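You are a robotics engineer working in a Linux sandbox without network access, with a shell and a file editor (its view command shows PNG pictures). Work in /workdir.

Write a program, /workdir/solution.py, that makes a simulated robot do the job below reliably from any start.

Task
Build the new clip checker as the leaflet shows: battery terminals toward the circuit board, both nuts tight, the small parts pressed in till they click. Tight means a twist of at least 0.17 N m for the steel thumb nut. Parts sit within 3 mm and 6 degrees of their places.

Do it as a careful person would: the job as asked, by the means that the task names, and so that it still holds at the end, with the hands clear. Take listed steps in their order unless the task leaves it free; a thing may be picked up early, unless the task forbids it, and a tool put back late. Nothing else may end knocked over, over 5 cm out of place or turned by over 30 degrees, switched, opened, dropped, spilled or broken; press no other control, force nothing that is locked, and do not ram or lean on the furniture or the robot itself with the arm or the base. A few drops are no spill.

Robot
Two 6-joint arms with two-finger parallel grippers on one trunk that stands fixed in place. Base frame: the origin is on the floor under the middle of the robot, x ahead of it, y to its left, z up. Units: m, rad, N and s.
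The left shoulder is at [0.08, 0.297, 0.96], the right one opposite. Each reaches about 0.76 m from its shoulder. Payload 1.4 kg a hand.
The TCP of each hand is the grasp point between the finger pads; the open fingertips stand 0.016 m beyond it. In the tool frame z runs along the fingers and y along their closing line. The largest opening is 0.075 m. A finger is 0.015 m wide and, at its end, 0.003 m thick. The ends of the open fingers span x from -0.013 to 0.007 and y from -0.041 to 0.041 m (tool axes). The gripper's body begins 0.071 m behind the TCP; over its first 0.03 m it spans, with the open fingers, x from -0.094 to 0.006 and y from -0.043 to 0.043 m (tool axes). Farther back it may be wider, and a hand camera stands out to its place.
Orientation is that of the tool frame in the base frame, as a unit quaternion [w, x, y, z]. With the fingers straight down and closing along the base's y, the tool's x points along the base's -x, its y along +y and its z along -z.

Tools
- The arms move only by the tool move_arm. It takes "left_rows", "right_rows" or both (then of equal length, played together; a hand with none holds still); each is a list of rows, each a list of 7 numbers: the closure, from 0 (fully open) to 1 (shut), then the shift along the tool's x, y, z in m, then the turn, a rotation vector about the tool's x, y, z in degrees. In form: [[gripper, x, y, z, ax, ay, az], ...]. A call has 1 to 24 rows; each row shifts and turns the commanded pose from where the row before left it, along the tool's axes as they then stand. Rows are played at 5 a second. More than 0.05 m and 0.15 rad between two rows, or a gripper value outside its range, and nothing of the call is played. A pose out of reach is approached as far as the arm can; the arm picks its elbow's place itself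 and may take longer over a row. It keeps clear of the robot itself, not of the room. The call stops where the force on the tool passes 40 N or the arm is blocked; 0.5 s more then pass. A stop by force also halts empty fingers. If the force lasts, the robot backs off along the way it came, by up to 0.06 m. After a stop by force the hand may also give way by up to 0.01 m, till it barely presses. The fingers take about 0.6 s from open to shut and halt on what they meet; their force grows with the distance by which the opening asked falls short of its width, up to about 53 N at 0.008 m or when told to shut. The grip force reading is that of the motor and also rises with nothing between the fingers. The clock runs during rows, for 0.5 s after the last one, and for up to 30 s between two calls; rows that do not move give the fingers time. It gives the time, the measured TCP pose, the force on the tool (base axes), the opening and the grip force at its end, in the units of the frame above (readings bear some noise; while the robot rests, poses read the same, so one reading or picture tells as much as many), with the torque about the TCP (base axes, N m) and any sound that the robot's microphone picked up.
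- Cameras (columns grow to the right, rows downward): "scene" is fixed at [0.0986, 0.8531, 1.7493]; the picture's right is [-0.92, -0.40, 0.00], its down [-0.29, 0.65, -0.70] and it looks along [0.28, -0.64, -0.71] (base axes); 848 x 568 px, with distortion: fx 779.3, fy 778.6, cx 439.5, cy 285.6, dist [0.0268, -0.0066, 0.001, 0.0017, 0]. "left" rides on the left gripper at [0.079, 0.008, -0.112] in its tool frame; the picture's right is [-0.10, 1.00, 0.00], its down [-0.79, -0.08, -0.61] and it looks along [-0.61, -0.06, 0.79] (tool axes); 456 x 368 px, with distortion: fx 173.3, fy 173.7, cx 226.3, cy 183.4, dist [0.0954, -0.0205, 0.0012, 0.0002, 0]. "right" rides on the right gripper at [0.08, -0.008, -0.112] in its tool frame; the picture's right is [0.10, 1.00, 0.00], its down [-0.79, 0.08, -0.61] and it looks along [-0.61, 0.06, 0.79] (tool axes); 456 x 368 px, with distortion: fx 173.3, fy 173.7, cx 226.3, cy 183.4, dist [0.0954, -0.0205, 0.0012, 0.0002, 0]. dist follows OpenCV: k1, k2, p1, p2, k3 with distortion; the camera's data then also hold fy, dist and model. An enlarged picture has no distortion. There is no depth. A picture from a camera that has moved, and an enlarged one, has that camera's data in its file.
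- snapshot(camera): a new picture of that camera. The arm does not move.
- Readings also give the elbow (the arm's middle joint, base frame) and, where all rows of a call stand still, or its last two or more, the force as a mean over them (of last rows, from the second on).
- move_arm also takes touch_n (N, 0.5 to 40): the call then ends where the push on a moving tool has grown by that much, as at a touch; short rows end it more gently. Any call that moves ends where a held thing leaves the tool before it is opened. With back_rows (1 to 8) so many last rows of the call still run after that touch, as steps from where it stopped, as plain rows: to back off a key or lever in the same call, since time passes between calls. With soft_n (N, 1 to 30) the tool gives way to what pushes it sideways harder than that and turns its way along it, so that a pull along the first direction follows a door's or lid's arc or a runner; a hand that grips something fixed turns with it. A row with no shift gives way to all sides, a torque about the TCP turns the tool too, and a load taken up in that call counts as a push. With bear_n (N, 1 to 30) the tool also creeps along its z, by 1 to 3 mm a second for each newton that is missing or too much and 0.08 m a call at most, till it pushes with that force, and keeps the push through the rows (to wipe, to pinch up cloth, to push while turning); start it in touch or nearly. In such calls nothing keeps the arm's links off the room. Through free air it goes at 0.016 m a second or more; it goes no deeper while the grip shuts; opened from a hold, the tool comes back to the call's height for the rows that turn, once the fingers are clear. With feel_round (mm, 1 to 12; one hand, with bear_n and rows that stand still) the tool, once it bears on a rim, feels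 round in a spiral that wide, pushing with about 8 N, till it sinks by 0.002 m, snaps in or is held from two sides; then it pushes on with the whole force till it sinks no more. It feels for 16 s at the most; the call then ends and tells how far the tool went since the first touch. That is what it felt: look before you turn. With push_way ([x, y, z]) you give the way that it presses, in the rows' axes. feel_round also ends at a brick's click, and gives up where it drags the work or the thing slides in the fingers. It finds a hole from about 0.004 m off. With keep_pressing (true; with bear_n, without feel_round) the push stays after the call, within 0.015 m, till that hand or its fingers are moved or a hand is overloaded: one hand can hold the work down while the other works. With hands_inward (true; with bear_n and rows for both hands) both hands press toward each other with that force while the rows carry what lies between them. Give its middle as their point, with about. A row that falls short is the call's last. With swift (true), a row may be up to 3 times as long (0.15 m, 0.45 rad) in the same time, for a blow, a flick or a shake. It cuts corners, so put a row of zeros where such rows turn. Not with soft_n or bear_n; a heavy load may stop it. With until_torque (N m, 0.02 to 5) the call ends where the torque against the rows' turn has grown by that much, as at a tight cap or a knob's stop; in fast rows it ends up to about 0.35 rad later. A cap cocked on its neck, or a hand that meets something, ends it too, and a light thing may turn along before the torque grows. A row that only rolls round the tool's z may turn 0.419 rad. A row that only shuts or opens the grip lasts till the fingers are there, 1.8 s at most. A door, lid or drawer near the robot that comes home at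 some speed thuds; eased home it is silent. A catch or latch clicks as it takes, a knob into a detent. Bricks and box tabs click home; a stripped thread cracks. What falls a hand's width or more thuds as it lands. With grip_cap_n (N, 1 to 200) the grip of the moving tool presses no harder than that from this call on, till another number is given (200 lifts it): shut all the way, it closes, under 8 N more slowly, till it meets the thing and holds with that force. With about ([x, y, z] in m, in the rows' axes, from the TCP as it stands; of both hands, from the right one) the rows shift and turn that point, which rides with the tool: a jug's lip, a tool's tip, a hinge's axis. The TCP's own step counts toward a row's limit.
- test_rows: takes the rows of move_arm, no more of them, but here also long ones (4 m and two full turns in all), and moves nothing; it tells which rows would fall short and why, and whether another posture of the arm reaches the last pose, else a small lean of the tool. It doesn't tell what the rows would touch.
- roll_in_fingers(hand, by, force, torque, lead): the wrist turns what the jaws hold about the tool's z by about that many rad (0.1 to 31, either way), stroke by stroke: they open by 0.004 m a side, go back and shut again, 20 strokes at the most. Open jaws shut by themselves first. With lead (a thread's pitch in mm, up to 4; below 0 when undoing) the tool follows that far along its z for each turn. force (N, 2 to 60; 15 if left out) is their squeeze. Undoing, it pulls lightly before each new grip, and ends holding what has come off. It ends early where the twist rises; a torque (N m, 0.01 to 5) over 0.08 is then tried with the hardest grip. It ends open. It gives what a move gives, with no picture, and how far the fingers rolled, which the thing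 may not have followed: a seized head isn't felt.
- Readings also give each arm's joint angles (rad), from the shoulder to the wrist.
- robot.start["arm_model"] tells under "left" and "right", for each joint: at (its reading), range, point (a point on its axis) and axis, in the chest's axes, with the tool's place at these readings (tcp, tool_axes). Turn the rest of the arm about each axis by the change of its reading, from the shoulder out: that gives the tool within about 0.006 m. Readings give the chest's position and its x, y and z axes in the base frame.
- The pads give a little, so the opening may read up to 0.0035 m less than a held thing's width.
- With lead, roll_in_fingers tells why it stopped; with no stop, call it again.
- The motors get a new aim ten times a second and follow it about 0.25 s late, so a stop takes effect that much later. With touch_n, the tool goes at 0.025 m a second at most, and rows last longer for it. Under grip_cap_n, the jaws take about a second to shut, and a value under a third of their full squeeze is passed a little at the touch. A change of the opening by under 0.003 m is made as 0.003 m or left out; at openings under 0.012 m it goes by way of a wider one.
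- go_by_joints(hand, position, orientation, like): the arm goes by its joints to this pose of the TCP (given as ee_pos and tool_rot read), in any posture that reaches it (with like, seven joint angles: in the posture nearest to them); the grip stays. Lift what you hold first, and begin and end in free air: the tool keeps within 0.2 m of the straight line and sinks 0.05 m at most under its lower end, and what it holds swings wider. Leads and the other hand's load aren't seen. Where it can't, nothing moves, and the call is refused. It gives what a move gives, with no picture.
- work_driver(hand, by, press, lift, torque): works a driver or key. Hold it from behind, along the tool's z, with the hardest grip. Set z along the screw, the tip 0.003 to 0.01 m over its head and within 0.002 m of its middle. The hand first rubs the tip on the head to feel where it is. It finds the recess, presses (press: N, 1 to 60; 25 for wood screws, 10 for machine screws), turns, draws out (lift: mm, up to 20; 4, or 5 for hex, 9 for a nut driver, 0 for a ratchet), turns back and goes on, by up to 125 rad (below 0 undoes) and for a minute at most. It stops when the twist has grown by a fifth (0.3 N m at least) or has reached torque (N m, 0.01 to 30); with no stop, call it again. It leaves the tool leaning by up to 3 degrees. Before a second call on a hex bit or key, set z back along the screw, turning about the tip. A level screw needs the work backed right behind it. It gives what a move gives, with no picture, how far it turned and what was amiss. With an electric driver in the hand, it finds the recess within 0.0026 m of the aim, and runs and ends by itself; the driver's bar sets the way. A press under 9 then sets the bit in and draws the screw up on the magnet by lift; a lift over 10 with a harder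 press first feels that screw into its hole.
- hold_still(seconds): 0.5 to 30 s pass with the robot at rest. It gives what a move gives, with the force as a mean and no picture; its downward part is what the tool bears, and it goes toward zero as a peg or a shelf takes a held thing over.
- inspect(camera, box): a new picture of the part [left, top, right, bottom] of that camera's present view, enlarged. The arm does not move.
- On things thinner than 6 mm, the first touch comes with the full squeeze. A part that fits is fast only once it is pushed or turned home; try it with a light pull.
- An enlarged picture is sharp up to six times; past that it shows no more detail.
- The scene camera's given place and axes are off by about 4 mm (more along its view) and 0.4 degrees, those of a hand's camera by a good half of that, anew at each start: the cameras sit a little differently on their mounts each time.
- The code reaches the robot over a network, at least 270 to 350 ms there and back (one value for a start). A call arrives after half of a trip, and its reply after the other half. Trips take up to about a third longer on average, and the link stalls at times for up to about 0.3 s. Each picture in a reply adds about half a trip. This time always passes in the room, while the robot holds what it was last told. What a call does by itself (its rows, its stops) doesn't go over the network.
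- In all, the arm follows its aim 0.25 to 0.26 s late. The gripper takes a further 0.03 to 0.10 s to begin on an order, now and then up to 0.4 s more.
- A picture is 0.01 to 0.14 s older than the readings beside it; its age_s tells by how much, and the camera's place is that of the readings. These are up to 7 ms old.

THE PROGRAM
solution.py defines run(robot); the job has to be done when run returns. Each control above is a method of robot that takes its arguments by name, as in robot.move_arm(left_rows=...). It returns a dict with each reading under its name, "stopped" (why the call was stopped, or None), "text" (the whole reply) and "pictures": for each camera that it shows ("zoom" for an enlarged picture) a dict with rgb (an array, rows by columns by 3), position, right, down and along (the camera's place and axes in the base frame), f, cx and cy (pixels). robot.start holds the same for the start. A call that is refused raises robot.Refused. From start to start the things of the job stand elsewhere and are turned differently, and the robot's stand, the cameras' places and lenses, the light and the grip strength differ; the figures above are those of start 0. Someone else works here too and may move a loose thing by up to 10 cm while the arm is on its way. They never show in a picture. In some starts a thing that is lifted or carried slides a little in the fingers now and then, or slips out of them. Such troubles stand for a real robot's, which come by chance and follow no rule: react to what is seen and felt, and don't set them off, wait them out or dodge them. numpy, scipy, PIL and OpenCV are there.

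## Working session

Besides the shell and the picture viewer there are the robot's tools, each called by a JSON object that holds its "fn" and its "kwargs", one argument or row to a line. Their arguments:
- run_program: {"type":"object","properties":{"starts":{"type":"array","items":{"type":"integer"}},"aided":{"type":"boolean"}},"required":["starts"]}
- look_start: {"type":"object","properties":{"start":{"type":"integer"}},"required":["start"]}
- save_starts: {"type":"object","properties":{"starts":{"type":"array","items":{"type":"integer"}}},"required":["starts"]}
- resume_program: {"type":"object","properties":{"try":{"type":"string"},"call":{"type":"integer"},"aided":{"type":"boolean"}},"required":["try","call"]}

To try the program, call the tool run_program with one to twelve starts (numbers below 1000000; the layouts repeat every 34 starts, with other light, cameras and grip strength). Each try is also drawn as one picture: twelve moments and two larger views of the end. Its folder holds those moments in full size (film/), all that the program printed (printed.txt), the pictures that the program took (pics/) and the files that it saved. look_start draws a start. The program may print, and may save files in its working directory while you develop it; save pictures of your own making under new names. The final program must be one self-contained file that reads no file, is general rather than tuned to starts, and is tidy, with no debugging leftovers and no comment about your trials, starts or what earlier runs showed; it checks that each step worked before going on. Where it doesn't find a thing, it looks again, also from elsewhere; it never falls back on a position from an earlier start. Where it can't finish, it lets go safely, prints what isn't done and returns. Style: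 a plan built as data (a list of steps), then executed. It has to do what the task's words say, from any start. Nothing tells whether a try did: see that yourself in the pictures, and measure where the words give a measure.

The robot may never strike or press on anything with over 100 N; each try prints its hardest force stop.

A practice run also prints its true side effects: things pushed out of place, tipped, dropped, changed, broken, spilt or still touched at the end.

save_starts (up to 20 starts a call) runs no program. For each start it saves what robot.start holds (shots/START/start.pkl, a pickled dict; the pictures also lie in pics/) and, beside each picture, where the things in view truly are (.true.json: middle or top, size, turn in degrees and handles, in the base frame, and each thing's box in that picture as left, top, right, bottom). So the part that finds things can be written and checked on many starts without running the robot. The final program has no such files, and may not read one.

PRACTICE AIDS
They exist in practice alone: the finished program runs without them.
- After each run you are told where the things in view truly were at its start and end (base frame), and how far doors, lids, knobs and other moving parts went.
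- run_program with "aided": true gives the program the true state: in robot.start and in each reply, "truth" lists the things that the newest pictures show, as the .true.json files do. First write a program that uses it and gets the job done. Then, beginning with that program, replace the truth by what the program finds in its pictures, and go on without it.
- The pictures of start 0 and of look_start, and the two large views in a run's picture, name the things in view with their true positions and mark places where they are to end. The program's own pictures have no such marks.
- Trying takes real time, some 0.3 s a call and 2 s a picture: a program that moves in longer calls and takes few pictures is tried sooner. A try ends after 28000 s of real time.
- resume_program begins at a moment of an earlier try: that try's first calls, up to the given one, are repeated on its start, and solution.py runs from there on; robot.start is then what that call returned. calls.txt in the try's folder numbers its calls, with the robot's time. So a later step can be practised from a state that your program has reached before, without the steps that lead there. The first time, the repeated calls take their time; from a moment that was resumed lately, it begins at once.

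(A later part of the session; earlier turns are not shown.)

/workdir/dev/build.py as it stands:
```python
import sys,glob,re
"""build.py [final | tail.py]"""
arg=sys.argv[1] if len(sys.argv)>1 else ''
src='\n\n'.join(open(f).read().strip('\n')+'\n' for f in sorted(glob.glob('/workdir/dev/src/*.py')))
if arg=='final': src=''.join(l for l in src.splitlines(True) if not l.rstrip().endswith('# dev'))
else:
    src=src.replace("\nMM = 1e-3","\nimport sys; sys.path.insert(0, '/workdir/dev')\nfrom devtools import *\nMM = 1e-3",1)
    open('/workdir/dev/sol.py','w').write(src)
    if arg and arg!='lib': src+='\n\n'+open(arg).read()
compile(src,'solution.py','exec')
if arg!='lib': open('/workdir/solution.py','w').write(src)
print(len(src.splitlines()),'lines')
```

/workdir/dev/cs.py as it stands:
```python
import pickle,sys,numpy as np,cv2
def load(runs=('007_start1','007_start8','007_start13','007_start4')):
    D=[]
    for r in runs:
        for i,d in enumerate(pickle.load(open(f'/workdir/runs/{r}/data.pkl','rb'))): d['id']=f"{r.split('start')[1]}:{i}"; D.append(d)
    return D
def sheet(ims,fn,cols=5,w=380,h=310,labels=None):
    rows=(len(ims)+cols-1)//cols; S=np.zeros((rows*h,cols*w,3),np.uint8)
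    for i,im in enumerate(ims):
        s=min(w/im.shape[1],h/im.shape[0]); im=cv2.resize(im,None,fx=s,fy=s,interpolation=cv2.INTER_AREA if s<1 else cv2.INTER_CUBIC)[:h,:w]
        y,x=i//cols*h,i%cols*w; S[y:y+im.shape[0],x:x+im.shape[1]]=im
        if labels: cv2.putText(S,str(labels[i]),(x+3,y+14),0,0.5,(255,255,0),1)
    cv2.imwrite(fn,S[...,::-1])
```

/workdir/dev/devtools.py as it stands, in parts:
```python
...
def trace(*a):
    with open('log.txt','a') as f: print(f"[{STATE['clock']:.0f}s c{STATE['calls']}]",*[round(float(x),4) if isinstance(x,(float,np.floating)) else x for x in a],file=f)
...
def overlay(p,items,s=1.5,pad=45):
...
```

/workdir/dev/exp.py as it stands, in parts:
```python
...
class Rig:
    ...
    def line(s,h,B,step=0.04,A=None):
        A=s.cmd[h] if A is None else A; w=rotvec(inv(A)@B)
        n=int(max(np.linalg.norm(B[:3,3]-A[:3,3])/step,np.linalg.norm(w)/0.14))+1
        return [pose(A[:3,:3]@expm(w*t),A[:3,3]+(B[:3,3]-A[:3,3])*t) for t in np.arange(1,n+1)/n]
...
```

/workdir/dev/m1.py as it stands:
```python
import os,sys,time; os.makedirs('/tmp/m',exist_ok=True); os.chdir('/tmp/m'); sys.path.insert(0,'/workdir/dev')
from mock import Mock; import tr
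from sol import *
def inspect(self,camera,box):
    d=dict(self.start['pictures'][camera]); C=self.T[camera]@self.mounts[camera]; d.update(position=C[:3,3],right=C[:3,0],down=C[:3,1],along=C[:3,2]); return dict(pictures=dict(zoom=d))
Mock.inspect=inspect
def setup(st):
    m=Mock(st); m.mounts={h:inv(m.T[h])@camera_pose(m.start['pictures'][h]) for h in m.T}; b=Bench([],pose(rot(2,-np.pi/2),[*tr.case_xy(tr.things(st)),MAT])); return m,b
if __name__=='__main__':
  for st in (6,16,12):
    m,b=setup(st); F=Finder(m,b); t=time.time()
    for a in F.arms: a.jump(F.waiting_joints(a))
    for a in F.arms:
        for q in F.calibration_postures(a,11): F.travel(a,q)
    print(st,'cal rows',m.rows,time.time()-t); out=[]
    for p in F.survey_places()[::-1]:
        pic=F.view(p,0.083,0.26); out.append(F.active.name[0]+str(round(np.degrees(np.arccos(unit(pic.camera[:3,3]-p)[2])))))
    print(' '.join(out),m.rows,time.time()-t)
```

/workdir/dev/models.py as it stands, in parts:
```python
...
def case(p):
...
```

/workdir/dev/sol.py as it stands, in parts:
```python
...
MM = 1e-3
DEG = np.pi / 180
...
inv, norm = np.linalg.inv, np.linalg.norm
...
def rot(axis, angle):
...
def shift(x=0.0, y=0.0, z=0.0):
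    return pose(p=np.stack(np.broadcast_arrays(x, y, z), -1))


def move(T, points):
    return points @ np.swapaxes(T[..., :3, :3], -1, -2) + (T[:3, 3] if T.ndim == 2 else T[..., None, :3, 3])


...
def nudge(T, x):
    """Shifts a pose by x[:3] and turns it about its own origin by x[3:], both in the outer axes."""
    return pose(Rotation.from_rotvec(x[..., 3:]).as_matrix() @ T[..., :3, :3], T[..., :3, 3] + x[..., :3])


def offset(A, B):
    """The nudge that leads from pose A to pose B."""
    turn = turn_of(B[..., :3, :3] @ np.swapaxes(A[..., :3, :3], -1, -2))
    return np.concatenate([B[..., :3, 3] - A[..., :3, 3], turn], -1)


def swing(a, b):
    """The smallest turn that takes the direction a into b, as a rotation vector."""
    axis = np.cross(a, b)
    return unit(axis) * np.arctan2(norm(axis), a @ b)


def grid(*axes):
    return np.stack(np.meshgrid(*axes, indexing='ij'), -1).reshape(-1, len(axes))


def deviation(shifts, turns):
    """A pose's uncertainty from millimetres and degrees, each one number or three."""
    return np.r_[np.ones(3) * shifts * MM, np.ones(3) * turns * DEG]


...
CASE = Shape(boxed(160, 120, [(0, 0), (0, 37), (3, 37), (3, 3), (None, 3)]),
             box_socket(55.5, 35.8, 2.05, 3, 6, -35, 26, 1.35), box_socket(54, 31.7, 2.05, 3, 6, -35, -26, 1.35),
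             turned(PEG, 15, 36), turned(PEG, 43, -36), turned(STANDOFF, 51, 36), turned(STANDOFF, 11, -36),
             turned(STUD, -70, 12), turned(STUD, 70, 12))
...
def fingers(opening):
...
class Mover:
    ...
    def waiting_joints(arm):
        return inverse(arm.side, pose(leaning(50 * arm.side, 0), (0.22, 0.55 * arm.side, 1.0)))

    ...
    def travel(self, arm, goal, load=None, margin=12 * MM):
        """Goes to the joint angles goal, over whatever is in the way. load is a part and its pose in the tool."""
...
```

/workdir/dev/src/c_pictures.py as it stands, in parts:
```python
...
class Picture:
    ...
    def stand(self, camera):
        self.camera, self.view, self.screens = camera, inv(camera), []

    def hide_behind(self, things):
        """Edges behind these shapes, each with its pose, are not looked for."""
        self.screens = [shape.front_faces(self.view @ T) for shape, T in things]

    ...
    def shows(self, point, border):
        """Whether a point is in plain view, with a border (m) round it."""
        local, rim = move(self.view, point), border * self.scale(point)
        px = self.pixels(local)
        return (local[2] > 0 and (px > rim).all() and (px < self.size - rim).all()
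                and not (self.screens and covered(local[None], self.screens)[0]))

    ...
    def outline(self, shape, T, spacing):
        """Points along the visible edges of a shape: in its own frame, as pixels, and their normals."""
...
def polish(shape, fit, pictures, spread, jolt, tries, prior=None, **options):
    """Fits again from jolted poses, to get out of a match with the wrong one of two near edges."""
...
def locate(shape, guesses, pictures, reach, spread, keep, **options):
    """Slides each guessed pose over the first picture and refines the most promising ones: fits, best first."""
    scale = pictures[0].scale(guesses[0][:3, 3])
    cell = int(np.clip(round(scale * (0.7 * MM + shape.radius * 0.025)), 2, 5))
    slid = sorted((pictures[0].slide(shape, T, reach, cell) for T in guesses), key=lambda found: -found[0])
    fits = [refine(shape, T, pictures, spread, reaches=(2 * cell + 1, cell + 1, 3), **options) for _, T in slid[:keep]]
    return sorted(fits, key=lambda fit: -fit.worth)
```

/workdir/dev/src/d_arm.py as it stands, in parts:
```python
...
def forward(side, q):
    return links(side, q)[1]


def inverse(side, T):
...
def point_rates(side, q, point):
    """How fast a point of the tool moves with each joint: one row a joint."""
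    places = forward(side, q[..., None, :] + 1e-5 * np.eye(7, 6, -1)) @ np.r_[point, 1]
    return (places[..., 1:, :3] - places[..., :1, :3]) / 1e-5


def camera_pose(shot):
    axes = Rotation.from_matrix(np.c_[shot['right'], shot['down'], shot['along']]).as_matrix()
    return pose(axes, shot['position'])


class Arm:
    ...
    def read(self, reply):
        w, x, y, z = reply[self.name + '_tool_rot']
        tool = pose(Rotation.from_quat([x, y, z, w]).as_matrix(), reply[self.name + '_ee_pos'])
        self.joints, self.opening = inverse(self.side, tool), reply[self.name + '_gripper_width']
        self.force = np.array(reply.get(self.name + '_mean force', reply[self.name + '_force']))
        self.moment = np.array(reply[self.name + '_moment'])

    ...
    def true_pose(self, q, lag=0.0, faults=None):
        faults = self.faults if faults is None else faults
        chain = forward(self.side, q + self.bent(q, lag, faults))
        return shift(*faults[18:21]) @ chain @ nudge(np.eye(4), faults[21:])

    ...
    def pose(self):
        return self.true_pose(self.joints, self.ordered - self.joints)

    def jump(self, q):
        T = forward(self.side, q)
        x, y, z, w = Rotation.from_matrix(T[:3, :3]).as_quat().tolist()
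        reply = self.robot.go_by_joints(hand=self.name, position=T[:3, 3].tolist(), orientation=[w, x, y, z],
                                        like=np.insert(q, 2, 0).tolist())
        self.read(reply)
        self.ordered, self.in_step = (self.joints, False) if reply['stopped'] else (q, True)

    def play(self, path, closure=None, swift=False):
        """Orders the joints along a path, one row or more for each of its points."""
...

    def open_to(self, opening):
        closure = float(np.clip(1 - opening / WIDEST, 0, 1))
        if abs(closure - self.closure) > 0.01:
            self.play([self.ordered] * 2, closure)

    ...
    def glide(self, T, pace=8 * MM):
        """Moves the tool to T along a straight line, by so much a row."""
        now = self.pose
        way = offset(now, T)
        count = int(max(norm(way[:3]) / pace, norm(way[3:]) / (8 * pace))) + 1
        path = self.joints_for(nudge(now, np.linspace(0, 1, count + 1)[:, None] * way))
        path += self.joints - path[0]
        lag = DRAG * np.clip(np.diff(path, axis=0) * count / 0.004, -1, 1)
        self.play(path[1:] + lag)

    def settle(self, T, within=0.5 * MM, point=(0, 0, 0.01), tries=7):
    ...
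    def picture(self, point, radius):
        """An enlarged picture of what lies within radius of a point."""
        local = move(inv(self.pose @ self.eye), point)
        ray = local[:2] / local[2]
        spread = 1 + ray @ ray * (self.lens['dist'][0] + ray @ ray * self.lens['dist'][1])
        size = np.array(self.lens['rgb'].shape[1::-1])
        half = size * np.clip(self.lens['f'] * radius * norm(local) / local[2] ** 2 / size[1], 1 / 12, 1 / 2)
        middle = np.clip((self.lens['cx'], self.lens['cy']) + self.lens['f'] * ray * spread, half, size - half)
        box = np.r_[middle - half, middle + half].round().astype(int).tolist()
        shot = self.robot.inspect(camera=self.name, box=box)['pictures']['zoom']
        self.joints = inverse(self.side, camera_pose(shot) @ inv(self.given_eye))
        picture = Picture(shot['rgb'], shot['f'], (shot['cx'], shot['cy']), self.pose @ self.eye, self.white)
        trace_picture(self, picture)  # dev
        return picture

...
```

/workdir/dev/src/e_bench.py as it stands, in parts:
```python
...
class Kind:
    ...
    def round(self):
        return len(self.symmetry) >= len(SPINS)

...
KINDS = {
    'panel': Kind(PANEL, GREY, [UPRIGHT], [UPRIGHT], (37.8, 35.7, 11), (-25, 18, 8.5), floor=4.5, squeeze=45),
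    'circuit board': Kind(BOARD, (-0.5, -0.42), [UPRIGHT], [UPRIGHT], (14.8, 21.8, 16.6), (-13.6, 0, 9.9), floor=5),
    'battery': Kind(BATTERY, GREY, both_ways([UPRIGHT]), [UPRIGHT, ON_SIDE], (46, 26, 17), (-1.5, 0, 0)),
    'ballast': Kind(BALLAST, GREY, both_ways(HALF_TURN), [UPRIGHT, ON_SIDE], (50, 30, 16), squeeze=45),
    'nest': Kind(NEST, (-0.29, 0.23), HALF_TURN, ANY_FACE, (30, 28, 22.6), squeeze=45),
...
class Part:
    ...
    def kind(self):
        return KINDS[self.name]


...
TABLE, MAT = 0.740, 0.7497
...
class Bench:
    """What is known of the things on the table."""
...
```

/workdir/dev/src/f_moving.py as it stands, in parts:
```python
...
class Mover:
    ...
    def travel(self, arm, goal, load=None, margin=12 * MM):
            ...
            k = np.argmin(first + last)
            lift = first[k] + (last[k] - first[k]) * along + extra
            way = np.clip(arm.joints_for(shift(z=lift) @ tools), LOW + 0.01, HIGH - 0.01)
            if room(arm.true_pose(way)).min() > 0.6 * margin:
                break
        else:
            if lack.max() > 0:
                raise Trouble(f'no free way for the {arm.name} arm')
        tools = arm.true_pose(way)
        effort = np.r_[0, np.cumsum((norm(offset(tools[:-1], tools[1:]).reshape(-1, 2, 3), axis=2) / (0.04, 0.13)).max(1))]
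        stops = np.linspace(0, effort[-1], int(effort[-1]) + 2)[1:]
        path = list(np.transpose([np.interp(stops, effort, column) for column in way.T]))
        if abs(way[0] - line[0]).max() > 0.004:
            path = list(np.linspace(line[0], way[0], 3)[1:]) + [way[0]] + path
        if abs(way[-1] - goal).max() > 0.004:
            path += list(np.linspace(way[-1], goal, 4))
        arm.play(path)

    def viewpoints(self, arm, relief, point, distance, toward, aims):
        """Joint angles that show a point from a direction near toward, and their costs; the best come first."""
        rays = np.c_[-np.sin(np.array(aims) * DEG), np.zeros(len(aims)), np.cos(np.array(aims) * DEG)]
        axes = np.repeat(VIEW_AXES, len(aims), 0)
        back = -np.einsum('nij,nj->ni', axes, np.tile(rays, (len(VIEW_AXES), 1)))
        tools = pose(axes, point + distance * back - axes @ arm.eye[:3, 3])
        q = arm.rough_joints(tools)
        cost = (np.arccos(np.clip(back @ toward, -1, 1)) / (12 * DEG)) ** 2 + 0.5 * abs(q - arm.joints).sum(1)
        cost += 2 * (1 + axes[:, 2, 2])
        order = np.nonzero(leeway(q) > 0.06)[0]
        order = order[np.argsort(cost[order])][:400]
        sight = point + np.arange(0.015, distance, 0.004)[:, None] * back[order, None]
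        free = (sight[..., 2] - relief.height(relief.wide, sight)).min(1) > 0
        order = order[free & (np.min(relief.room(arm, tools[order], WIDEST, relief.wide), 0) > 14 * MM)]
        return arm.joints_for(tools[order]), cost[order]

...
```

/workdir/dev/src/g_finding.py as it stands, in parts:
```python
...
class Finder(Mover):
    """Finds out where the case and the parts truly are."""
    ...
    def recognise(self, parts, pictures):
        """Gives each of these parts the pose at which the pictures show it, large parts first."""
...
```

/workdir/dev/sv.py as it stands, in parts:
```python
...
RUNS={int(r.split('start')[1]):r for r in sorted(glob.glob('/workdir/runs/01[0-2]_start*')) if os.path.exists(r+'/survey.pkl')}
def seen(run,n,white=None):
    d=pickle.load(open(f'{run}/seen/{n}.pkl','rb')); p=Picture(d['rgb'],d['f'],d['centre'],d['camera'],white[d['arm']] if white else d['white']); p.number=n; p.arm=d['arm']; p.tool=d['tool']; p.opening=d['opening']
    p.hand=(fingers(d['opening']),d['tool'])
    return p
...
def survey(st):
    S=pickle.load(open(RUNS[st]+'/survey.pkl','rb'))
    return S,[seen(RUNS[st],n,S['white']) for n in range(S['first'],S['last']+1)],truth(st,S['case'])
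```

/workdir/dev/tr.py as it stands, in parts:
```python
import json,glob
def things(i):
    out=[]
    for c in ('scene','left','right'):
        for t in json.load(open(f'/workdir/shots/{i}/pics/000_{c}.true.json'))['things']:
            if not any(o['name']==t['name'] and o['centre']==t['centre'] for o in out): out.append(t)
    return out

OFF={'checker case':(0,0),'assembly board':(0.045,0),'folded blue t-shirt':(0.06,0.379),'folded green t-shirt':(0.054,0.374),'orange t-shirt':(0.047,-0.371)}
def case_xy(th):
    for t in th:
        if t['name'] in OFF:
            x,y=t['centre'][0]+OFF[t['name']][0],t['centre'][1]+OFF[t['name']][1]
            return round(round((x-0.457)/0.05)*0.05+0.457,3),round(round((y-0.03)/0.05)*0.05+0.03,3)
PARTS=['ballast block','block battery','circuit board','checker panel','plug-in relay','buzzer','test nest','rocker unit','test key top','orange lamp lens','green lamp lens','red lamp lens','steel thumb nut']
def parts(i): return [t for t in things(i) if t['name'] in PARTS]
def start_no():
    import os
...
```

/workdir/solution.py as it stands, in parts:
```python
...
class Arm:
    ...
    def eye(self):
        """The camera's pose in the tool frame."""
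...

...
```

View /workdir/dev/v.png

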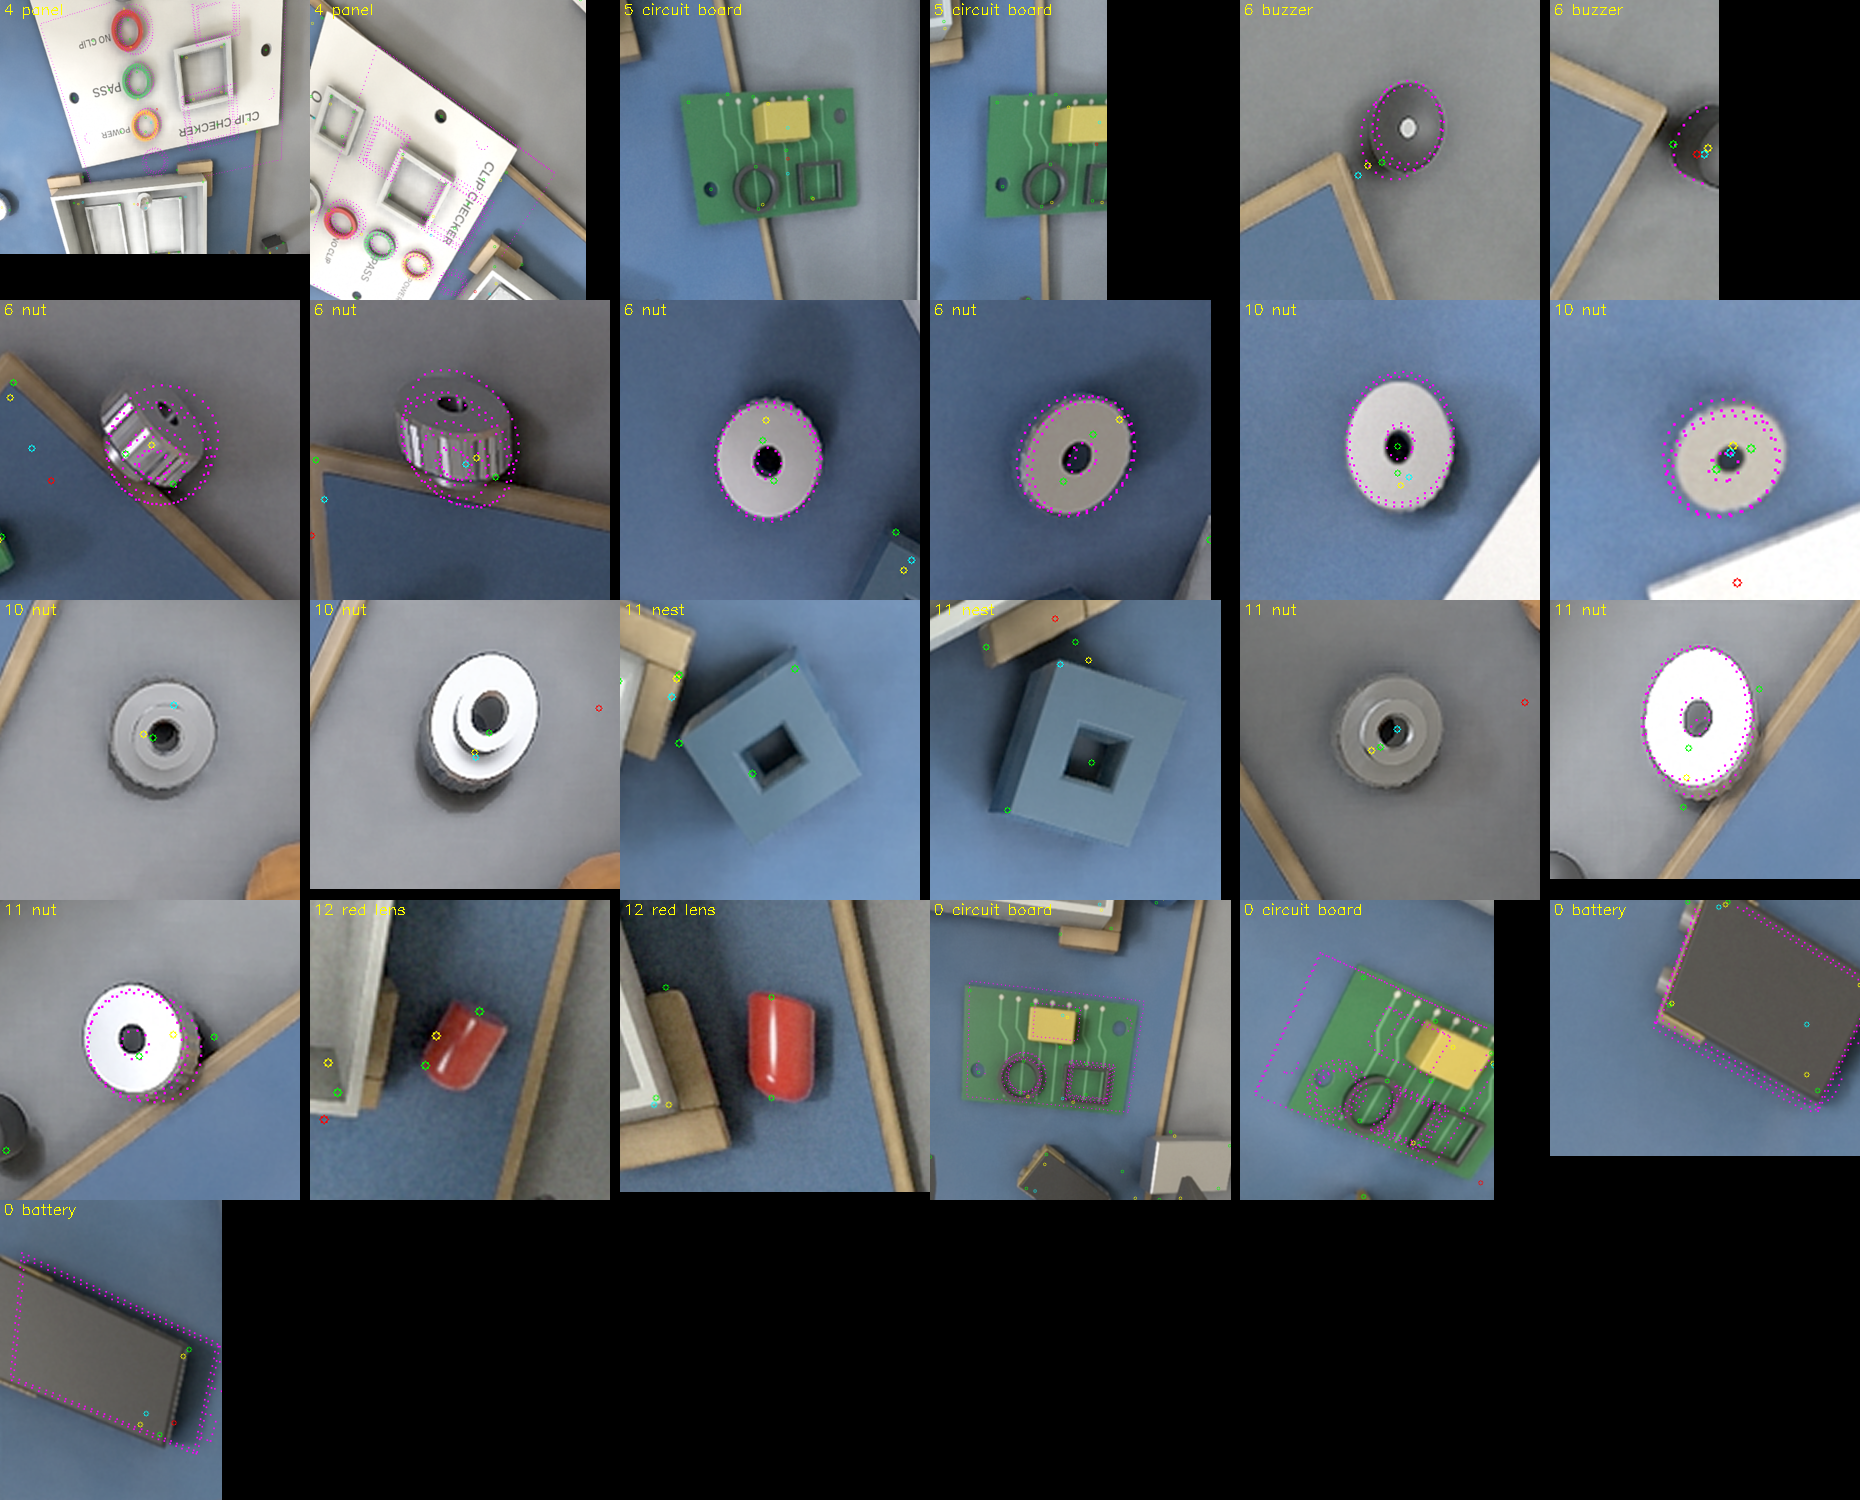

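```bash
cd /workdir/dev; cat > t25.py <<'E'
from sv import *
from m1 import setup
for st in [int(a) for a in sys.argv[1:]]:
    S,P,Tr=survey(st); m,b=setup(st); b.case=S['case']; b.parts=[Part(n) for n in list(KINDS)+['nut']]
    for p in P: p.hide_behind([(CASE,b.case),p.hand])
    F=Finder(m,b); F.recognise(b.parts,P); print('start',st,'case yaw',np.degrees(np.arctan2(b.case[1,0],b.case[0,0])))
    for k,p in enumerate(P):
        out=[]
        for part in b.parts:
            if part.pose is None or part.name in('panel',): continue
            mid=(part.kind.shape.low+part.kind.shape.high)/2; c=move(part.pose,mid)
            x=min((x for n,x,_ in Tr if n==part.name),key=lambda x:norm(x-c))
            if norm(x-c)>0.03 or not p.shows(x,0.012): continue
            T=shift(*(x-c))@part.pose; f=locate(part.kind.shape,[T],[p],0.022,deviation((5,5,0.1),2),1)[0]
            if f.share>0.42: out.append(f"{part.name[:4]}({(f.pose-T)[0,3]*1e3:.0f},{(f.pose-T)[1,3]*1e3:.0f})")
        arm=F.arms[p.arm=='right']
        if out: print(k,p.arm[0],inverse(arm.side,p.tool).round(1),*out)
E
python3 t25.py 0 5
```

```text
start 0 case yaw -90.19450875687501
0 r [0.1 0.9 0.8 1.2 1.6 1.9] batt(3,-3) ball(7,-3)
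1 r [0.  0.7 1.2 1.2 1.5 1.9] batt(15,-2)
3 r [0.2 0.6 1.5 1.2 1.4 0.7] rock(-7,-1) rela(-6,-1) red (-8,-2)
4 r [0.5 0.6 1.4 1.2 1.5 1. ] rock(-4,-1) rela(-4,-1) gree(-3,-1) nut(-4,-2)
5 r [0.4 0.7 1.3 1.2 1.5 1.7] circ(-3,0) red (-2,0)
6 r [0.2 1.  0.8 1.3 1.3 1.8] ball(-20,2) key (-19,-8)
7 r [0.2 1.  0.9 0.8 1.3 1.7] ball(3,-0)
8 l [ 0.5  1.   0.6  1.3  1.6 -1.9] key (1,1) buzz(2,1)
9 l [ 0.6  0.9  0.8  1.4  1.6 -1.7] circ(1,-1) oran(1,0)
10 l [ 0.8  0.8  1.   1.4  1.6 -1. ] oran(-1,-1) nut(-2,-1)
11 l [ 0.8  0.8  1.1  1.3  1.6 -0.2] gree(-4,-1) nut(-4,-1)
12 l [ 0.5  0.7  1.4  1.4  1.6 -0.2] nest(-4,3)
13 l [ 0.5  0.7  1.2  1.3  1.6 -0.8] nest(-3,3) nut(-3,2) oran(-3,3)
14 l [ 0.4  0.7  1.1  1.3  1.6 -1.7] nut(2,3)
18 l [ 0.1  0.9  0.9  1.4  1.6 -0.4] nut(-3,5)
19 l [ 0.1  0.6  1.4  1.3  1.6 -0.2] nest(-6,5)
start 5 case yaw -91.0705982926679
1 r [-0.1  1.   0.7  1.4  1.5  1.8] ball(-1,-3)
2 r [-0.   0.9  1.   1.4  1.5  1. ] batt(-1,-5) ball(-5,-2)
3 r [0.1 0.7 1.3 1.4 1.4 0.6] batt(-4,-3) rela(-6,-1) nut(-6,0)
4 r [0.4 0.8 1.1 1.3 1.5 0.7] nest(-5,-1) red (-6,-2) gree(-6,-1) nut(-5,0)
5 r [0.2 0.8 1.1 1.3 1.5 1.5] batt(-0,-2) buzz(-2,-2) gree(-3,-1) nut(-1,-0)
6 r [0.1 0.9 1.  1.2 1.3 2. ] ball(-0,-1) buzz(1,-2)
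8 r [0.4 1.1 0.7 0.8 1.5 2. ] oran(2,-2)
9 r [0.4 1.  0.7 1.2 1.6 2. ] oran(-1,-0)
10 r [0.5 1.  0.6 1.4 1.5 1.8] nest(-3,1) buzz(-3,1) red (-3,0)
11 r [0.6 1.  0.7 1.5 1.5 1.1] nest(-4,1) nut(-5,0) red (-6,1)
12 l [ 0.6  0.7  1.1  1.3  1.6 -0.2] nut(-4,2) key (-4,1)
13 l [ 0.6  0.8  1.1  1.3  1.6 -1.2] key (-2,1)
14 l [ 0.5  0.9  0.8  1.4  1.6 -1.9] key (1,3)
17 l [ 0.3  0.8  1.   1.3  1.6 -1.8] rock(-1,3)
18 l [ 0.3  0.8  1.1  1.3  1.6 -1. ] rock(-3,2) key (-4,2)
19 l [ 0.3  0.7  1.3  1.4  1.7 -0.5] rock(-7,1)
```

```bash
cd /workdir/runs/011_start0; ls pics | sed -n 50,56p; cat pics/$(ls pics | grep json | sed -n 26p) | tr -d ' \n' | cut -c1-900; echo; sed -n 50,68p calls.txt | cut -c1-260
cd /workdir/dev; (python3 t25.py 1 4 6 8 10 > /tmp/a.txt 2>&1 & python3 t25.py 11 12 13 15 > /tmp/b.txt 2>&1; wait); cat /tmp/a.txt /tmp/b.txt | grep -E "start|\(-?[0-9][0-9]|\(-?[89]|,-?[89]\)|,-?[0-9][0-9]\)"
```

```text
060_zoom.png
064_zoom.json
064_zoom.png
066_zoom.json
066_zoom.png
069_zoom.json
069_zoom.png
{"position":[0.4316,-0.0804,1.0078],"right":[0.9287,0.0657,0.365],"down":[0.092,-0.9942,-0.0554],"along":[0.3593,0.0851,-0.9293],"f":445.4,"cx":272.1,"cy":397.3,"age_s":0.12}

50 106.1 s move_arm
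51 106.5 s inspect
52 109.9 s move_arm
53 110.3 s inspect
54 116.4 s move_arm
55 116.7 s inspect
56 118.3 s move_arm
57 118.6 s inspect
58 121.3 s move_arm
59 121.7 s inspect
60 123.8 s move_arm
61 124.2 s inspect
62 126.1 s move_arm
63 126.5 s inspect
64 129.0 s move_arm
65 129.4 s inspect
66 131.2 s move_arm
67 131.7 s inspect
68 133.7 s move_arm
start 1 case yaw -90.13680016228014
start 4 case yaw -89.37153011177482
start 6 case yaw -90.36096728180469
start 8 case yaw -90.37636375653581
start 10 case yaw -90.51461237369763
start 11 case yaw -91.2142045964429
start 12 case yaw -90.4335154495835
start 13 case yaw -90.31499840704662
start 15 case yaw -90.06166958919202
```

```bash
cd /workdir/dev; cat > t26.py <<'E'
from sv import *
from m1 import setup
import json
st=int(sys.argv[1]); name=sys.argv[2]; run=RUNS[st]; S=pickle.load(open(run+'/survey.pkl','rb')); m,b=setup(st); F=Finder(m,b); arm=F.arms[name=='right']
js=[json.load(open(f)) for f in sorted(glob.glob(run+'/pics/*_zoom.json'))]
faults,mount=S['arms'][name]; arm.eye=nudge(np.eye(4),faults[21:])@mount; arm.faults=faults.copy(); arm.faults[21:]=0
prev=None
for n in range(2,S['last']+1):
    p=seen(run,n,S['white'])
    if p.arm!=name: continue
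    j=js[n-1]; q=inverse(arm.side,camera_pose(j)@inv(arm.given_eye)); dq=q-(q if prev is None else prev); prev=q
    tool=arm.true_pose(q); p.stand(tool@arm.eye); p.hide_behind([(fingers(p.opening),tool)])
    if len(p.outline(CASE,S['case'],4)[0])<250 or abs(dq).max()<1e-3 and n>3 and 0: continue
    t=[-3,0,3]; fit=locate(CASE,[nudge(S['case'],np.r_[0,0,0,a*DEG]) for a in grid(t,t,t)],[p],0.04,deviation(15,5),5)[0]; fit=polish(CASE,fit,[p],deviation(15,5),deviation(1,1.5),10)
    cam=S['case']@inv(fit.pose)@p.camera; e=inverse(arm.side,shift(*-arm.faults[18:21])@cam@inv(arm.eye))-inverse(arm.side,shift(*-arm.faults[18:21])@tool)
    lev=point_rates(arm.side,q,(-0.044,0,-0.12))[:,2]; lev2=point_rates(arm.side,q,(-0.02,0,-0.10))[:,2]
    print(n,f'sh{fit.share:.2f} age{j["age_s"]:.2f}','q',q.round(1),'dq',dq.round(1),'joint err',(e*1e3).round().astype(int),'at case',((fit.pose-S['case'])[:3,3]*1e3).round(1),'lev4,5',(lev[3:5]*1e3).round())
E
python3 t26.py 0 right
```

```text
14 sh0.68 age0.10 q [0.3 1.2 0.4 1.3 1.  1.2] dq [0. 0. 0. 0. 0. 0.] joint err [  5 -36 -24 -40  10   5] at case [-29.1  -7.  -22.9] lev4,5 [-18. -26.]
15 sh0.59 age0.10 q [0.3 1.2 0.4 1.3 1.  1.2] dq [ 0. -0.  0. -0.  0. -0.] joint err [  2 -85 133 -88   6   2] at case [-7.  -1.4 -8.4] lev4,5 [-18. -26.]
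16 sh0.61 age0.10 q [0.7 1.1 0.4 1.3 1.6 0.2] dq [ 0.5 -0.1 -0.  -0.   0.7 -1. ] joint err [  1 -16  45 -13   4   3] at case [4.3 4.8 5.2] lev4,5 [-38.   3.]
17 sh0.15 age0.12 q [1.  0.5 1.6 0.4 2.1 0.3] dq [ 0.2 -0.6  1.2 -0.9  0.4  0.1] joint err [  42 -214   49  207 -171  184] at case [105.9 -36.1 -13.4] lev4,5 [-71.  17.]
18 sh0.57 age0.10 q [ 0.7  0.5  1.5  0.6  1.5 -1. ] dq [-0.3  0.  -0.1  0.2 -0.6 -1.4] joint err [ 4  1 -2  1 -1  1] at case [ 1.8 -2.4  0.1] lev4,5 [-60.  -4.]
19 sh0.60 age0.13 q [ 1.   0.7  1.7  0.3  2.  -1.9] dq [ 0.3  0.2  0.1 -0.3  0.5 -0.8] joint err [-1  1  3 -3  0 -1] at case [-0.1  1.2  1.3] lev4,5 [-57.  16.]
20 sh0.58 age0.12 q [ 1.2  0.9  1.2  0.8  2.3 -1.4] dq [ 0.3  0.2 -0.5  0.6  0.4  0.5] joint err [ 3  6  0 -2  2  1] at case [ 1.  -0.1  2.5] lev4,5 [-18.  32.]
21 sh0.56 age0.13 q [ 0.8  1.   0.6  1.4  1.6 -1.9] dq [-0.5  0.  -0.6  0.5 -0.8 -0.5] joint err [  5   6 -16   2   5   6] at case [-1.9 -3.3 -2.2] lev4,5 [-26.   0.]
22 sh0.55 age0.10 q [ 0.4  1.1  0.6  1.4  0.8 -1.6] dq [-0.4  0.1 -0.   0.  -0.8  0.3] joint err [  4 -30  61 -26   0   0] at case [ 5.8 -0.3  1.4] lev4,5 [-15. -32.]
23 sh0.62 age0.12 q [0.2 0.6 1.9 0.2 0.9 1.9] dq [-0.1 -0.5  1.3 -1.2  0.1  3.4] joint err [ 3 -2 -3  3  0  1] at case [ 0.4 -1.5 -1.4] lev4,5 [-52. -25.]
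24 sh0.61 age0.10 q [0.6 0.5 1.6 0.6 1.4 2. ] dq [ 0.3 -0.1 -0.3  0.4  0.5  0.1] joint err [-2 -2  6 -5  1 -2] at case [-0.8  1.3  0.4] lev4,5 [-55.  -5.]
25 sh0.56 age0.11 q [1.  1.  0.7 1.3 2.2 1.9] dq [ 0.4  0.5 -0.9  0.7  0.8 -0.1] joint err [-1 -4 13 -9  2 -2] at case [-0.4  1.2  1.3] lev4,5 [-20.  28.]
31 sh0.78 age0.12 q [0.4 0.7 1.2 1.3 1.5 1.6] dq [-0.2  0.  -0.1 -0.  -0.   0.6] joint err [ 3 -1  0 -6  3  2] at case [-1.8 -1.  -0.6] lev4,5 [ 8. -3.]
32 sh0.72 age0.12 q [0.2 1.1 0.6 1.4 1.3 1.7] dq [-0.1  0.4 -0.6  0.1 -0.2  0.2] joint err [   4   34 -119   39    6    2] at case [-16.1  -4.6 -12.7] lev4,5 [  2. -12.]
```

```bash
cd /workdir/dev; cat > t27.py <<'E'
from sv import *
import json
run=RUNS[0]; S=pickle.load(open(run+'/survey.pkl','rb')); js=[json.load(open(f)) for f in sorted(glob.glob(run+'/pics/*_zoom.json'))]
print(js[13]); print(js[14])
ims=[];labs=[]
for n in (14,15,16,17,26,27,31,32):
    p=seen(run,n,S['white']); ims.append(overlay(p,[(CASE,S['case']),p.hand],1,0)); labs.append(n)
sheet(ims,'/workdir/dev/v.png',4,456,373,labs)
E
python3 t27.py; sed -n 24,36p ../runs/011_start0/calls.txt
```

```text
{'position': [0.486, -0.062, 1.0307], 'right': [0.7148, 0.5752, 0.398], 'down': [0.5641, -0.8104, 0.1582], 'along': [0.4135, 0.1115, -0.9037], 'f': 518.8, 'cx': 227.3, 'cy': 206.4, 'age_s': 0.101}
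{'position': [0.486, -0.062, 1.0305], 'right': [0.7147, 0.5752, 0.3981], 'down': [0.5641, -0.8104, 0.1582], 'along': [0.4137, 0.1115, -0.9036], 'f': 344.6, 'cx': 233.9, 'cy': 342.5, 'age_s': 0.1}
24 47.1 s inspect
25 50.9 s move_arm
26 51.4 s inspect
27 54.7 s move_arm
28 55.0 s inspect
29 62.6 s move_arm
30 67.2 s move_arm
31 67.5 s inspect
32 68.2 s inspect
33 73.0 s move_arm
34 73.4 s inspect
35 76.5 s move_arm
36 76.9 s inspect
```

View /workdir/dev/v.png

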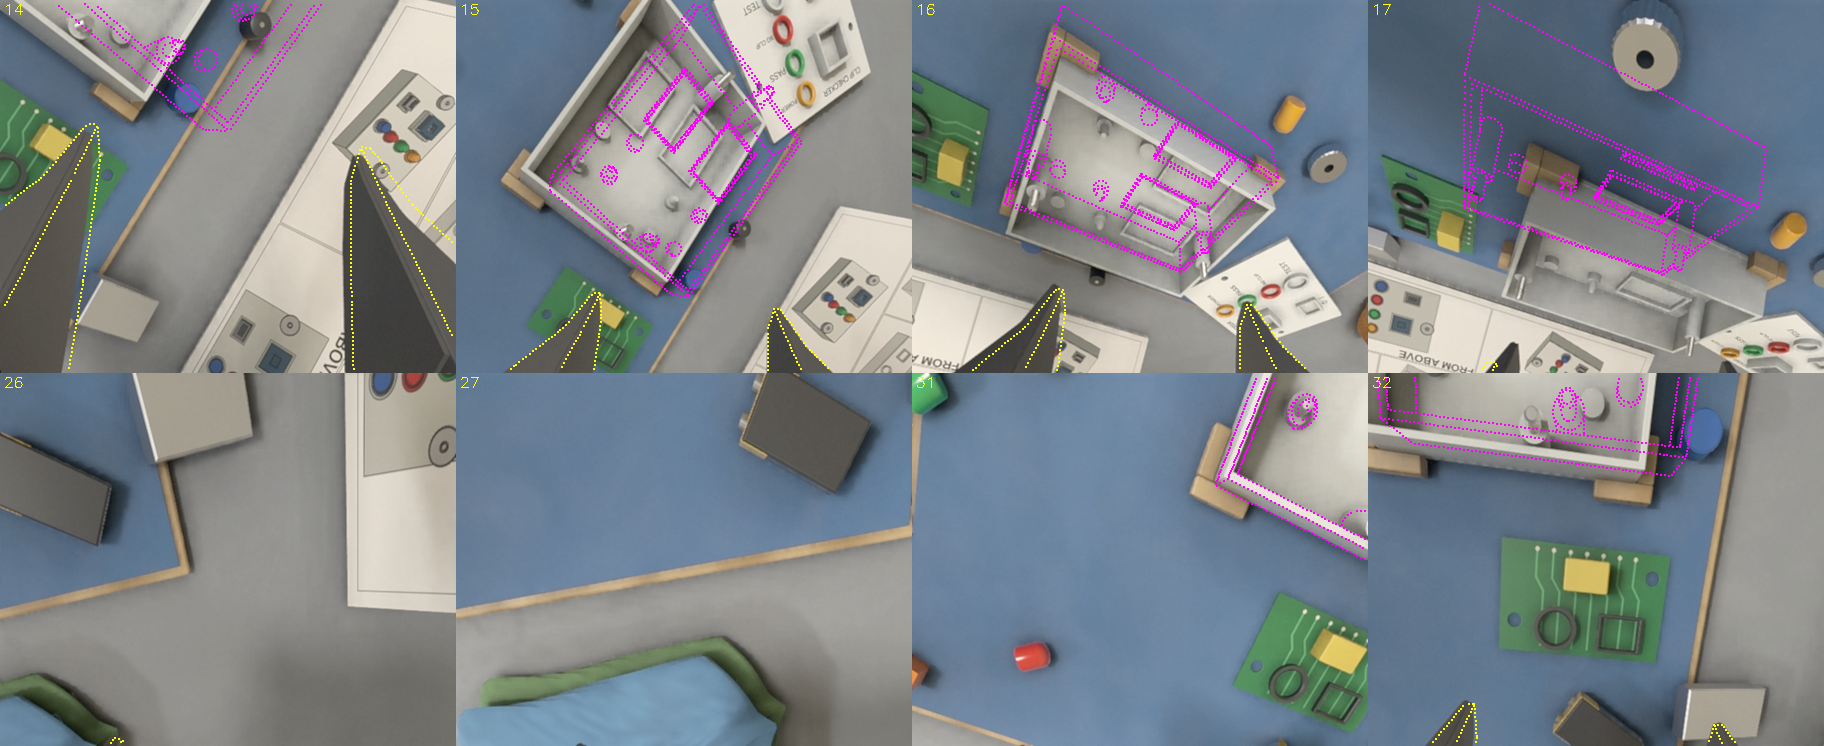

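```bash
cd /workdir/dev; cat > t28.py <<'E'
from sv import *
from m1 import setup
import json
run=RUNS[0]; m,b=setup(0); F=Finder(m,b); arm=F.arms[1]; js=[json.load(open(f)) for f in sorted(glob.glob(run+'/pics/*_zoom.json'))]
np.set_printoptions(precision=4)
for n in (31,32,26,27): print(n,inverse(-1,camera_pose(js[n-1])@inv(arm.given_eye)).round(4).tolist())
E
python3 t28.py
cat > x_swing.py <<'E'
def run(robot):
    bench=Bench([],pose(rot(2,-np.pi/2),(0.5136,0.079,MAT))); F=Finder(robot,bench); arm=F.arms[1]
    for a in F.arms: a.jump(F.waiting_joints(a))
    A,B=np.array([0.36,0.7,1.23,1.27,1.5,1.55]),np.array([0.24,1.07,0.61,1.38,1.3,1.72])
    for k,q in enumerate([A,B,A,B,A,B]):
        F.travel(arm,q); r=STATE['last']; trace('move',k,'lag',(arm.ordered-arm.joints)*1e3,r['right_ee_pos'],r['right_joint angles'],r['right_force'])
        for i in range(3):
            p=arm.picture(np.array([0.5,0.0,MAT]),0.12); f=locate(CASE,[bench.case],[p],0.06,deviation(15,5),1)[0]; f=polish(CASE,f,[p],deviation(15,5),deviation(1,1.5),10)
            trace('  pic lag',(arm.ordered-arm.joints)*1e3,'case',f.pose[:3,3]*1e3,f.share)
E
python3 build.py x_swing.py
```

```text
31 [0.3583, 0.715, 1.1951, 1.2965, 1.5064, 1.5792]
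32 [0.2402, 1.1126, 0.6022, 1.4423, 1.3101, 1.7297]
26 [0.0888, 1.0488, 0.6238, 1.3233, 1.5842, 1.851]
27 [0.0611, 0.8077, 1.0638, 1.3365, 1.5111, 1.8134]
1072 lines
```

{"fn": "run_program", "kwargs": {
  "starts": [0]
}}

```text
start 0: the program ran to its end; ended at 29 s after 26 calls; force stops 0; side effects: none; picture: runs/012_start0/film.png
truly, at the start (base frame, m): ballast block middle [0.632, -0.11, 0.753], turned 3.0 degrees; block battery middle [0.561, -0.128, 0.758], turned 147.0 degrees; circuit board middle [0.547, -0.058, 0.759], turned -90.0 degrees; checker panel middle [0.566, 0.278, 0.757], turned -109.0 degrees; plug-in relay middle [0.317, -0.144, 0.759], turned -108.0 degrees; buzzer middle [0.611, 0.091, 0.758], turned 40.0 degrees; test nest middle [0.342, 0.232, 0.761], turned 103.0 degrees; rocker unit middle [0.292, -0.074, 0.749], turned 141.0 degrees; test key top middle [0.595, 0.023, 0.758], turned -43.0 degrees; orange lamp lens middle [0.407, 0.136, 0.757], turned -77.0 degrees; green lamp lens middle [0.313, -0.017, 0.757], turned 136.0 degrees; red lamp lens middle [0.386, -0.11, 0.757], turned -57.0 degrees; steel thumb nut middle [0.358, 0.022, 0.757], turned -37.0 degrees; steel thumb nut middle [0.415, 0.185, 0.757], turned -142.0 degrees; folded blue t-shirt middle [0.447, -0.299, 0.77], turned -89.0 degrees; folded green t-shirt middle [0.453, -0.293, 0.75], turned -91.0 degrees
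truly, at the end (base frame, m): ballast block middle [0.632, -0.11, 0.753], turned 3.0 degrees; block battery middle [0.561, -0.128, 0.758], turned 147.0 degrees; circuit board middle [0.547, -0.058, 0.759], turned -90.0 degrees; checker panel middle [0.566, 0.278, 0.757], turned -109.0 degrees; plug-in relay middle [0.317, -0.144, 0.759], turned -108.0 degrees; buzzer middle [0.611, 0.091, 0.758], turned 40.0 degrees; test nest middle [0.342, 0.232, 0.761], turned 103.0 degrees; rocker unit middle [0.292, -0.074, 0.749], turned 141.0 degrees; test key top middle [0.595, 0.023, 0.758], turned -43.0 degrees; orange lamp lens middle [0.407, 0.136, 0.757], turned -77.0 degrees; green lamp lens middle [0.313, -0.017, 0.757], turned 136.0 degrees; red lamp lens middle [0.386, -0.11, 0.757], turned -57.0 degrees; steel thumb nut middle [0.358, 0.022, 0.757], turned -37.0 degrees; steel thumb nut middle [0.415, 0.185, 0.757], turned -142.0 degrees; checker case middle [0.507, 0.08, 0.777], turned -90.0 degrees; assembly board middle [0.462, 0.08, 0.751], turned -90.0 degrees
truly, parts that move: sample box right lid wing turns from 90 (shut) to 0 (open) degrees: 0 at the start, 0 to 0 on the way, 0 at the end
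```

```bash
cd /workdir/runs; cat 012_start0/log.txt; grep -h age_s 012_start0/pics/*zoom.json | sed 's/.*age_s//' | tr '\n' ' '
```

```text
[7s c1] move 0 lag [ 0.25  8.91 -4.72 -2.26 -5.4   7.21] [0.4378, -0.0994, 0.8979] [0.36, 0.691, 0.0, 1.236, 1.272, 1.506, 1.543] [-4.4, -2.3, -1.5]
[7s c2]   pic lag [ 0.98 11.37 -8.26 -2.24 -5.68  8.22] case [478.47  75.04 741.66] 0.6585
[7s c3]   pic lag [ 0.98 11.37 -8.26 -2.24 -5.68  8.22] case [478.35  75.13 741.73] 0.6647
[7s c4]   pic lag [ 0.99 11.46 -8.43 -2.05 -5.62  8.16] case [478.46  75.14 741.58] 0.666
[11s c5] move 1 lag [ -4.88 -14.04   6.43 -22.64  -7.61   0.29] [0.5454, -0.0908, 0.8919] [0.244, 1.087, 0.0, 0.597, 1.407, 1.307, 1.719] [-3.8, -0.8, -0.4]
[11s c6]   pic lag [ -2.88 -13.29  15.35 -11.27  -6.95   2.98] case [465.61  63.84 730.21] 0.7015
[11s c7]   pic lag [ -3.92 -10.62   2.9   -6.47  -6.93   1.95] case [486.48  71.8  746.03] 0.6977
[11s c8]   pic lag [ -3.92 -10.68   3.01  -6.62  -6.91   1.93] case [486.51  71.77 746.02] 0.6949
[15s c9] move 2 lag [  0.92   1.45 -16.05  20.05   4.46  -6.41] [0.4396, -0.0973, 0.8924] [0.36, 0.698, 0.0, 1.246, 1.25, 1.497, 1.555] [2.9, -0.7, -1.9]
[15s c10]   pic lag [  2.31   2.86 -32.84  12.87   3.44  -4.34] case [496.79  85.96 759.3 ] 0.6809
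[15s c11]   pic lag [  2.25   3.19 -25.63  12.82   3.45  -4.34] case [477.32  76.43 741.47] 0.6686
[15s c12]   pic lag [  2.33   2.88 -24.7   12.39   3.46  -4.15] case [477.36  76.35 741.51] 0.6714
[19s c13] move 3 lag [ -0.5   -5.18  10.26 -23.96  -8.19   7.53] [0.547, -0.0928, 0.8973] [0.241, 1.072, 0.0, 0.607, 1.4, 1.307, 1.714] [-10.6, -2.1, -2.1]
[19s c14]   pic lag [  0.32  -8.66  17.81 -13.33  -8.48   6.95] case [462.96  63.54 727.63] 0.7033
[19s c15]   pic lag [ 0.09 -6.28  5.17 -8.74 -8.44  6.81] case [486.03  71.65 745.89] 0.6947
[19s c16]   pic lag [ 0.09 -6.28  5.14 -8.75 -8.38  6.79] case [485.96  71.65 745.82] 0.695
[23s c17] move 4 lag [ 10.15   4.19 -20.04  21.26   6.95  -2.67] [0.4406, -0.1007, 0.8927] [0.351, 0.696, 0.0, 1.25, 1.248, 1.492, 1.552] [-9.4, -3.5, -2.5]
[23s c18]   pic lag [  5.58   1.5  -14.01   2.87   0.98  -1.29] case [498.88  85.79 760.13] 0.6614
[23s c19]   pic lag [  6.42   2.93 -22.32   4.35   2.26  -0.13] case [477.42  76.65 741.68] 0.6624
[23s c20]   pic lag [  6.42   3.1  -22.18   4.34   2.26  -0.03] case [477.47  76.59 741.39] 0.6736
[27s c21] move 5 lag [ -1.63 -13.88  26.95 -29.95  -7.16   6.11] [0.548, -0.0918, 0.8974] [0.243, 1.086, 0.0, 0.579, 1.412, 1.307, 1.716] [13.3, 3.0, 1.8]
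[27s c22]   pic lag [ -0.85 -29.6   40.51 -29.    -6.42   5.8 ] case [460.32  62.24 726.38] 0.7007
[27s c23]   pic lag [ -1.23 -27.59  28.56 -24.25  -6.51   5.29] case [486.54  71.63 745.99] 0.6903
[27s c24]   pic lag [ -1.23 -27.53  28.46 -24.15  -6.51   5.29] case [487.21  71.84 746.55] 0.6961
": 0.124} ": 0.103} ": 0.109} ": 0.109} ": 0.102} ": 0.118} ": 0.109} ": 0.111} ": 0.124} ": 0.118} ": 0.12} ": 0.106} ": 0.116} ": 0.122} ": 0.105} ": 0.122} ": 0.121} ": 0.127} 
```

```bash
cd /workdir/dev; python3 - <<'E'
p='src/d_arm.py'; s=open(p).read()
s=s.replace('''def camera_pose(shot):''','''def eased(path):
    """A path from its first point on, sped up and slowed down so gently that the soft arm does not swing."""
    weights = np.convolve(np.ones(3) / 3, np.ones(4) / 4)
    padded = np.pad(path, ((4, 5), (0, 0)), 'edge')
    return np.transpose([np.convolve(column, weights, 'valid') for column in padded.T])


def camera_pose(shot):''')
s=s.replace('''    def open_to(self, opening):''','''    def sweep(self, way, pace=(0.045, 0.135)):
        """Follows a way of joint angles at an even pace (m and rad a row), in eased stretches."""
        tools = forward(self.side, way)
        effort = np.r_[0, np.cumsum((norm(offset(tools[:-1], tools[1:]).reshape(-1, 2, 3), axis=2) / pace).max(1))]
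        stops = np.linspace(0, effort[-1], int(effort[-1]) + 2)
        path = np.transpose([np.interp(stops, effort, column) for column in way.T])
        for first in range(0, len(path) - 1, 18):
            self.play(eased(np.r_[[self.ordered], path[first + 1:first + 19]]))

    def open_to(self, opening):''')
s=s.replace('''        self.play(path[1:] + lag)
''','''        self.play(eased(np.r_[[self.ordered], path[1:] + lag]))
''')
s=s.replace('''        shot = self.robot.inspect(camera=self.name, box=box)['pictures']['zoom']
        self.joints = inverse(self.side, camera_pose(shot) @ inv(self.given_eye))
''','''        for _ in range(5):
            shot = self.robot.inspect(camera=self.name, box=box)['pictures']['zoom']
            before, self.joints = self.joints, inverse(self.side, camera_pose(shot) @ inv(self.given_eye))
            if norm(forward(self.side, self.joints)[:3, 3] - forward(self.side, before)[:3, 3]) < 0.45 * MM:
                break
            trace('  still moving', (self.joints - before) * 1e3)  # dev
''')
open(p,'w').write(s)
p='src/f_moving.py'; s=open(p).read()
a=s.index("        tools = arm.true_pose(way)\n        effort"); b=s.index("    def viewpoints")
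s=s[:a]+'''        for stretch in (np.array([line[0], way[0]]), way, np.array([way[-1], goal])):
            if np.ptp(stretch, axis=0).max() > 0.003:
                arm.sweep(stretch)

'''+s[b:]
open(p,'w').write(s)
E
python3 build.py x_swing.py
```

```text
1086 lines
```

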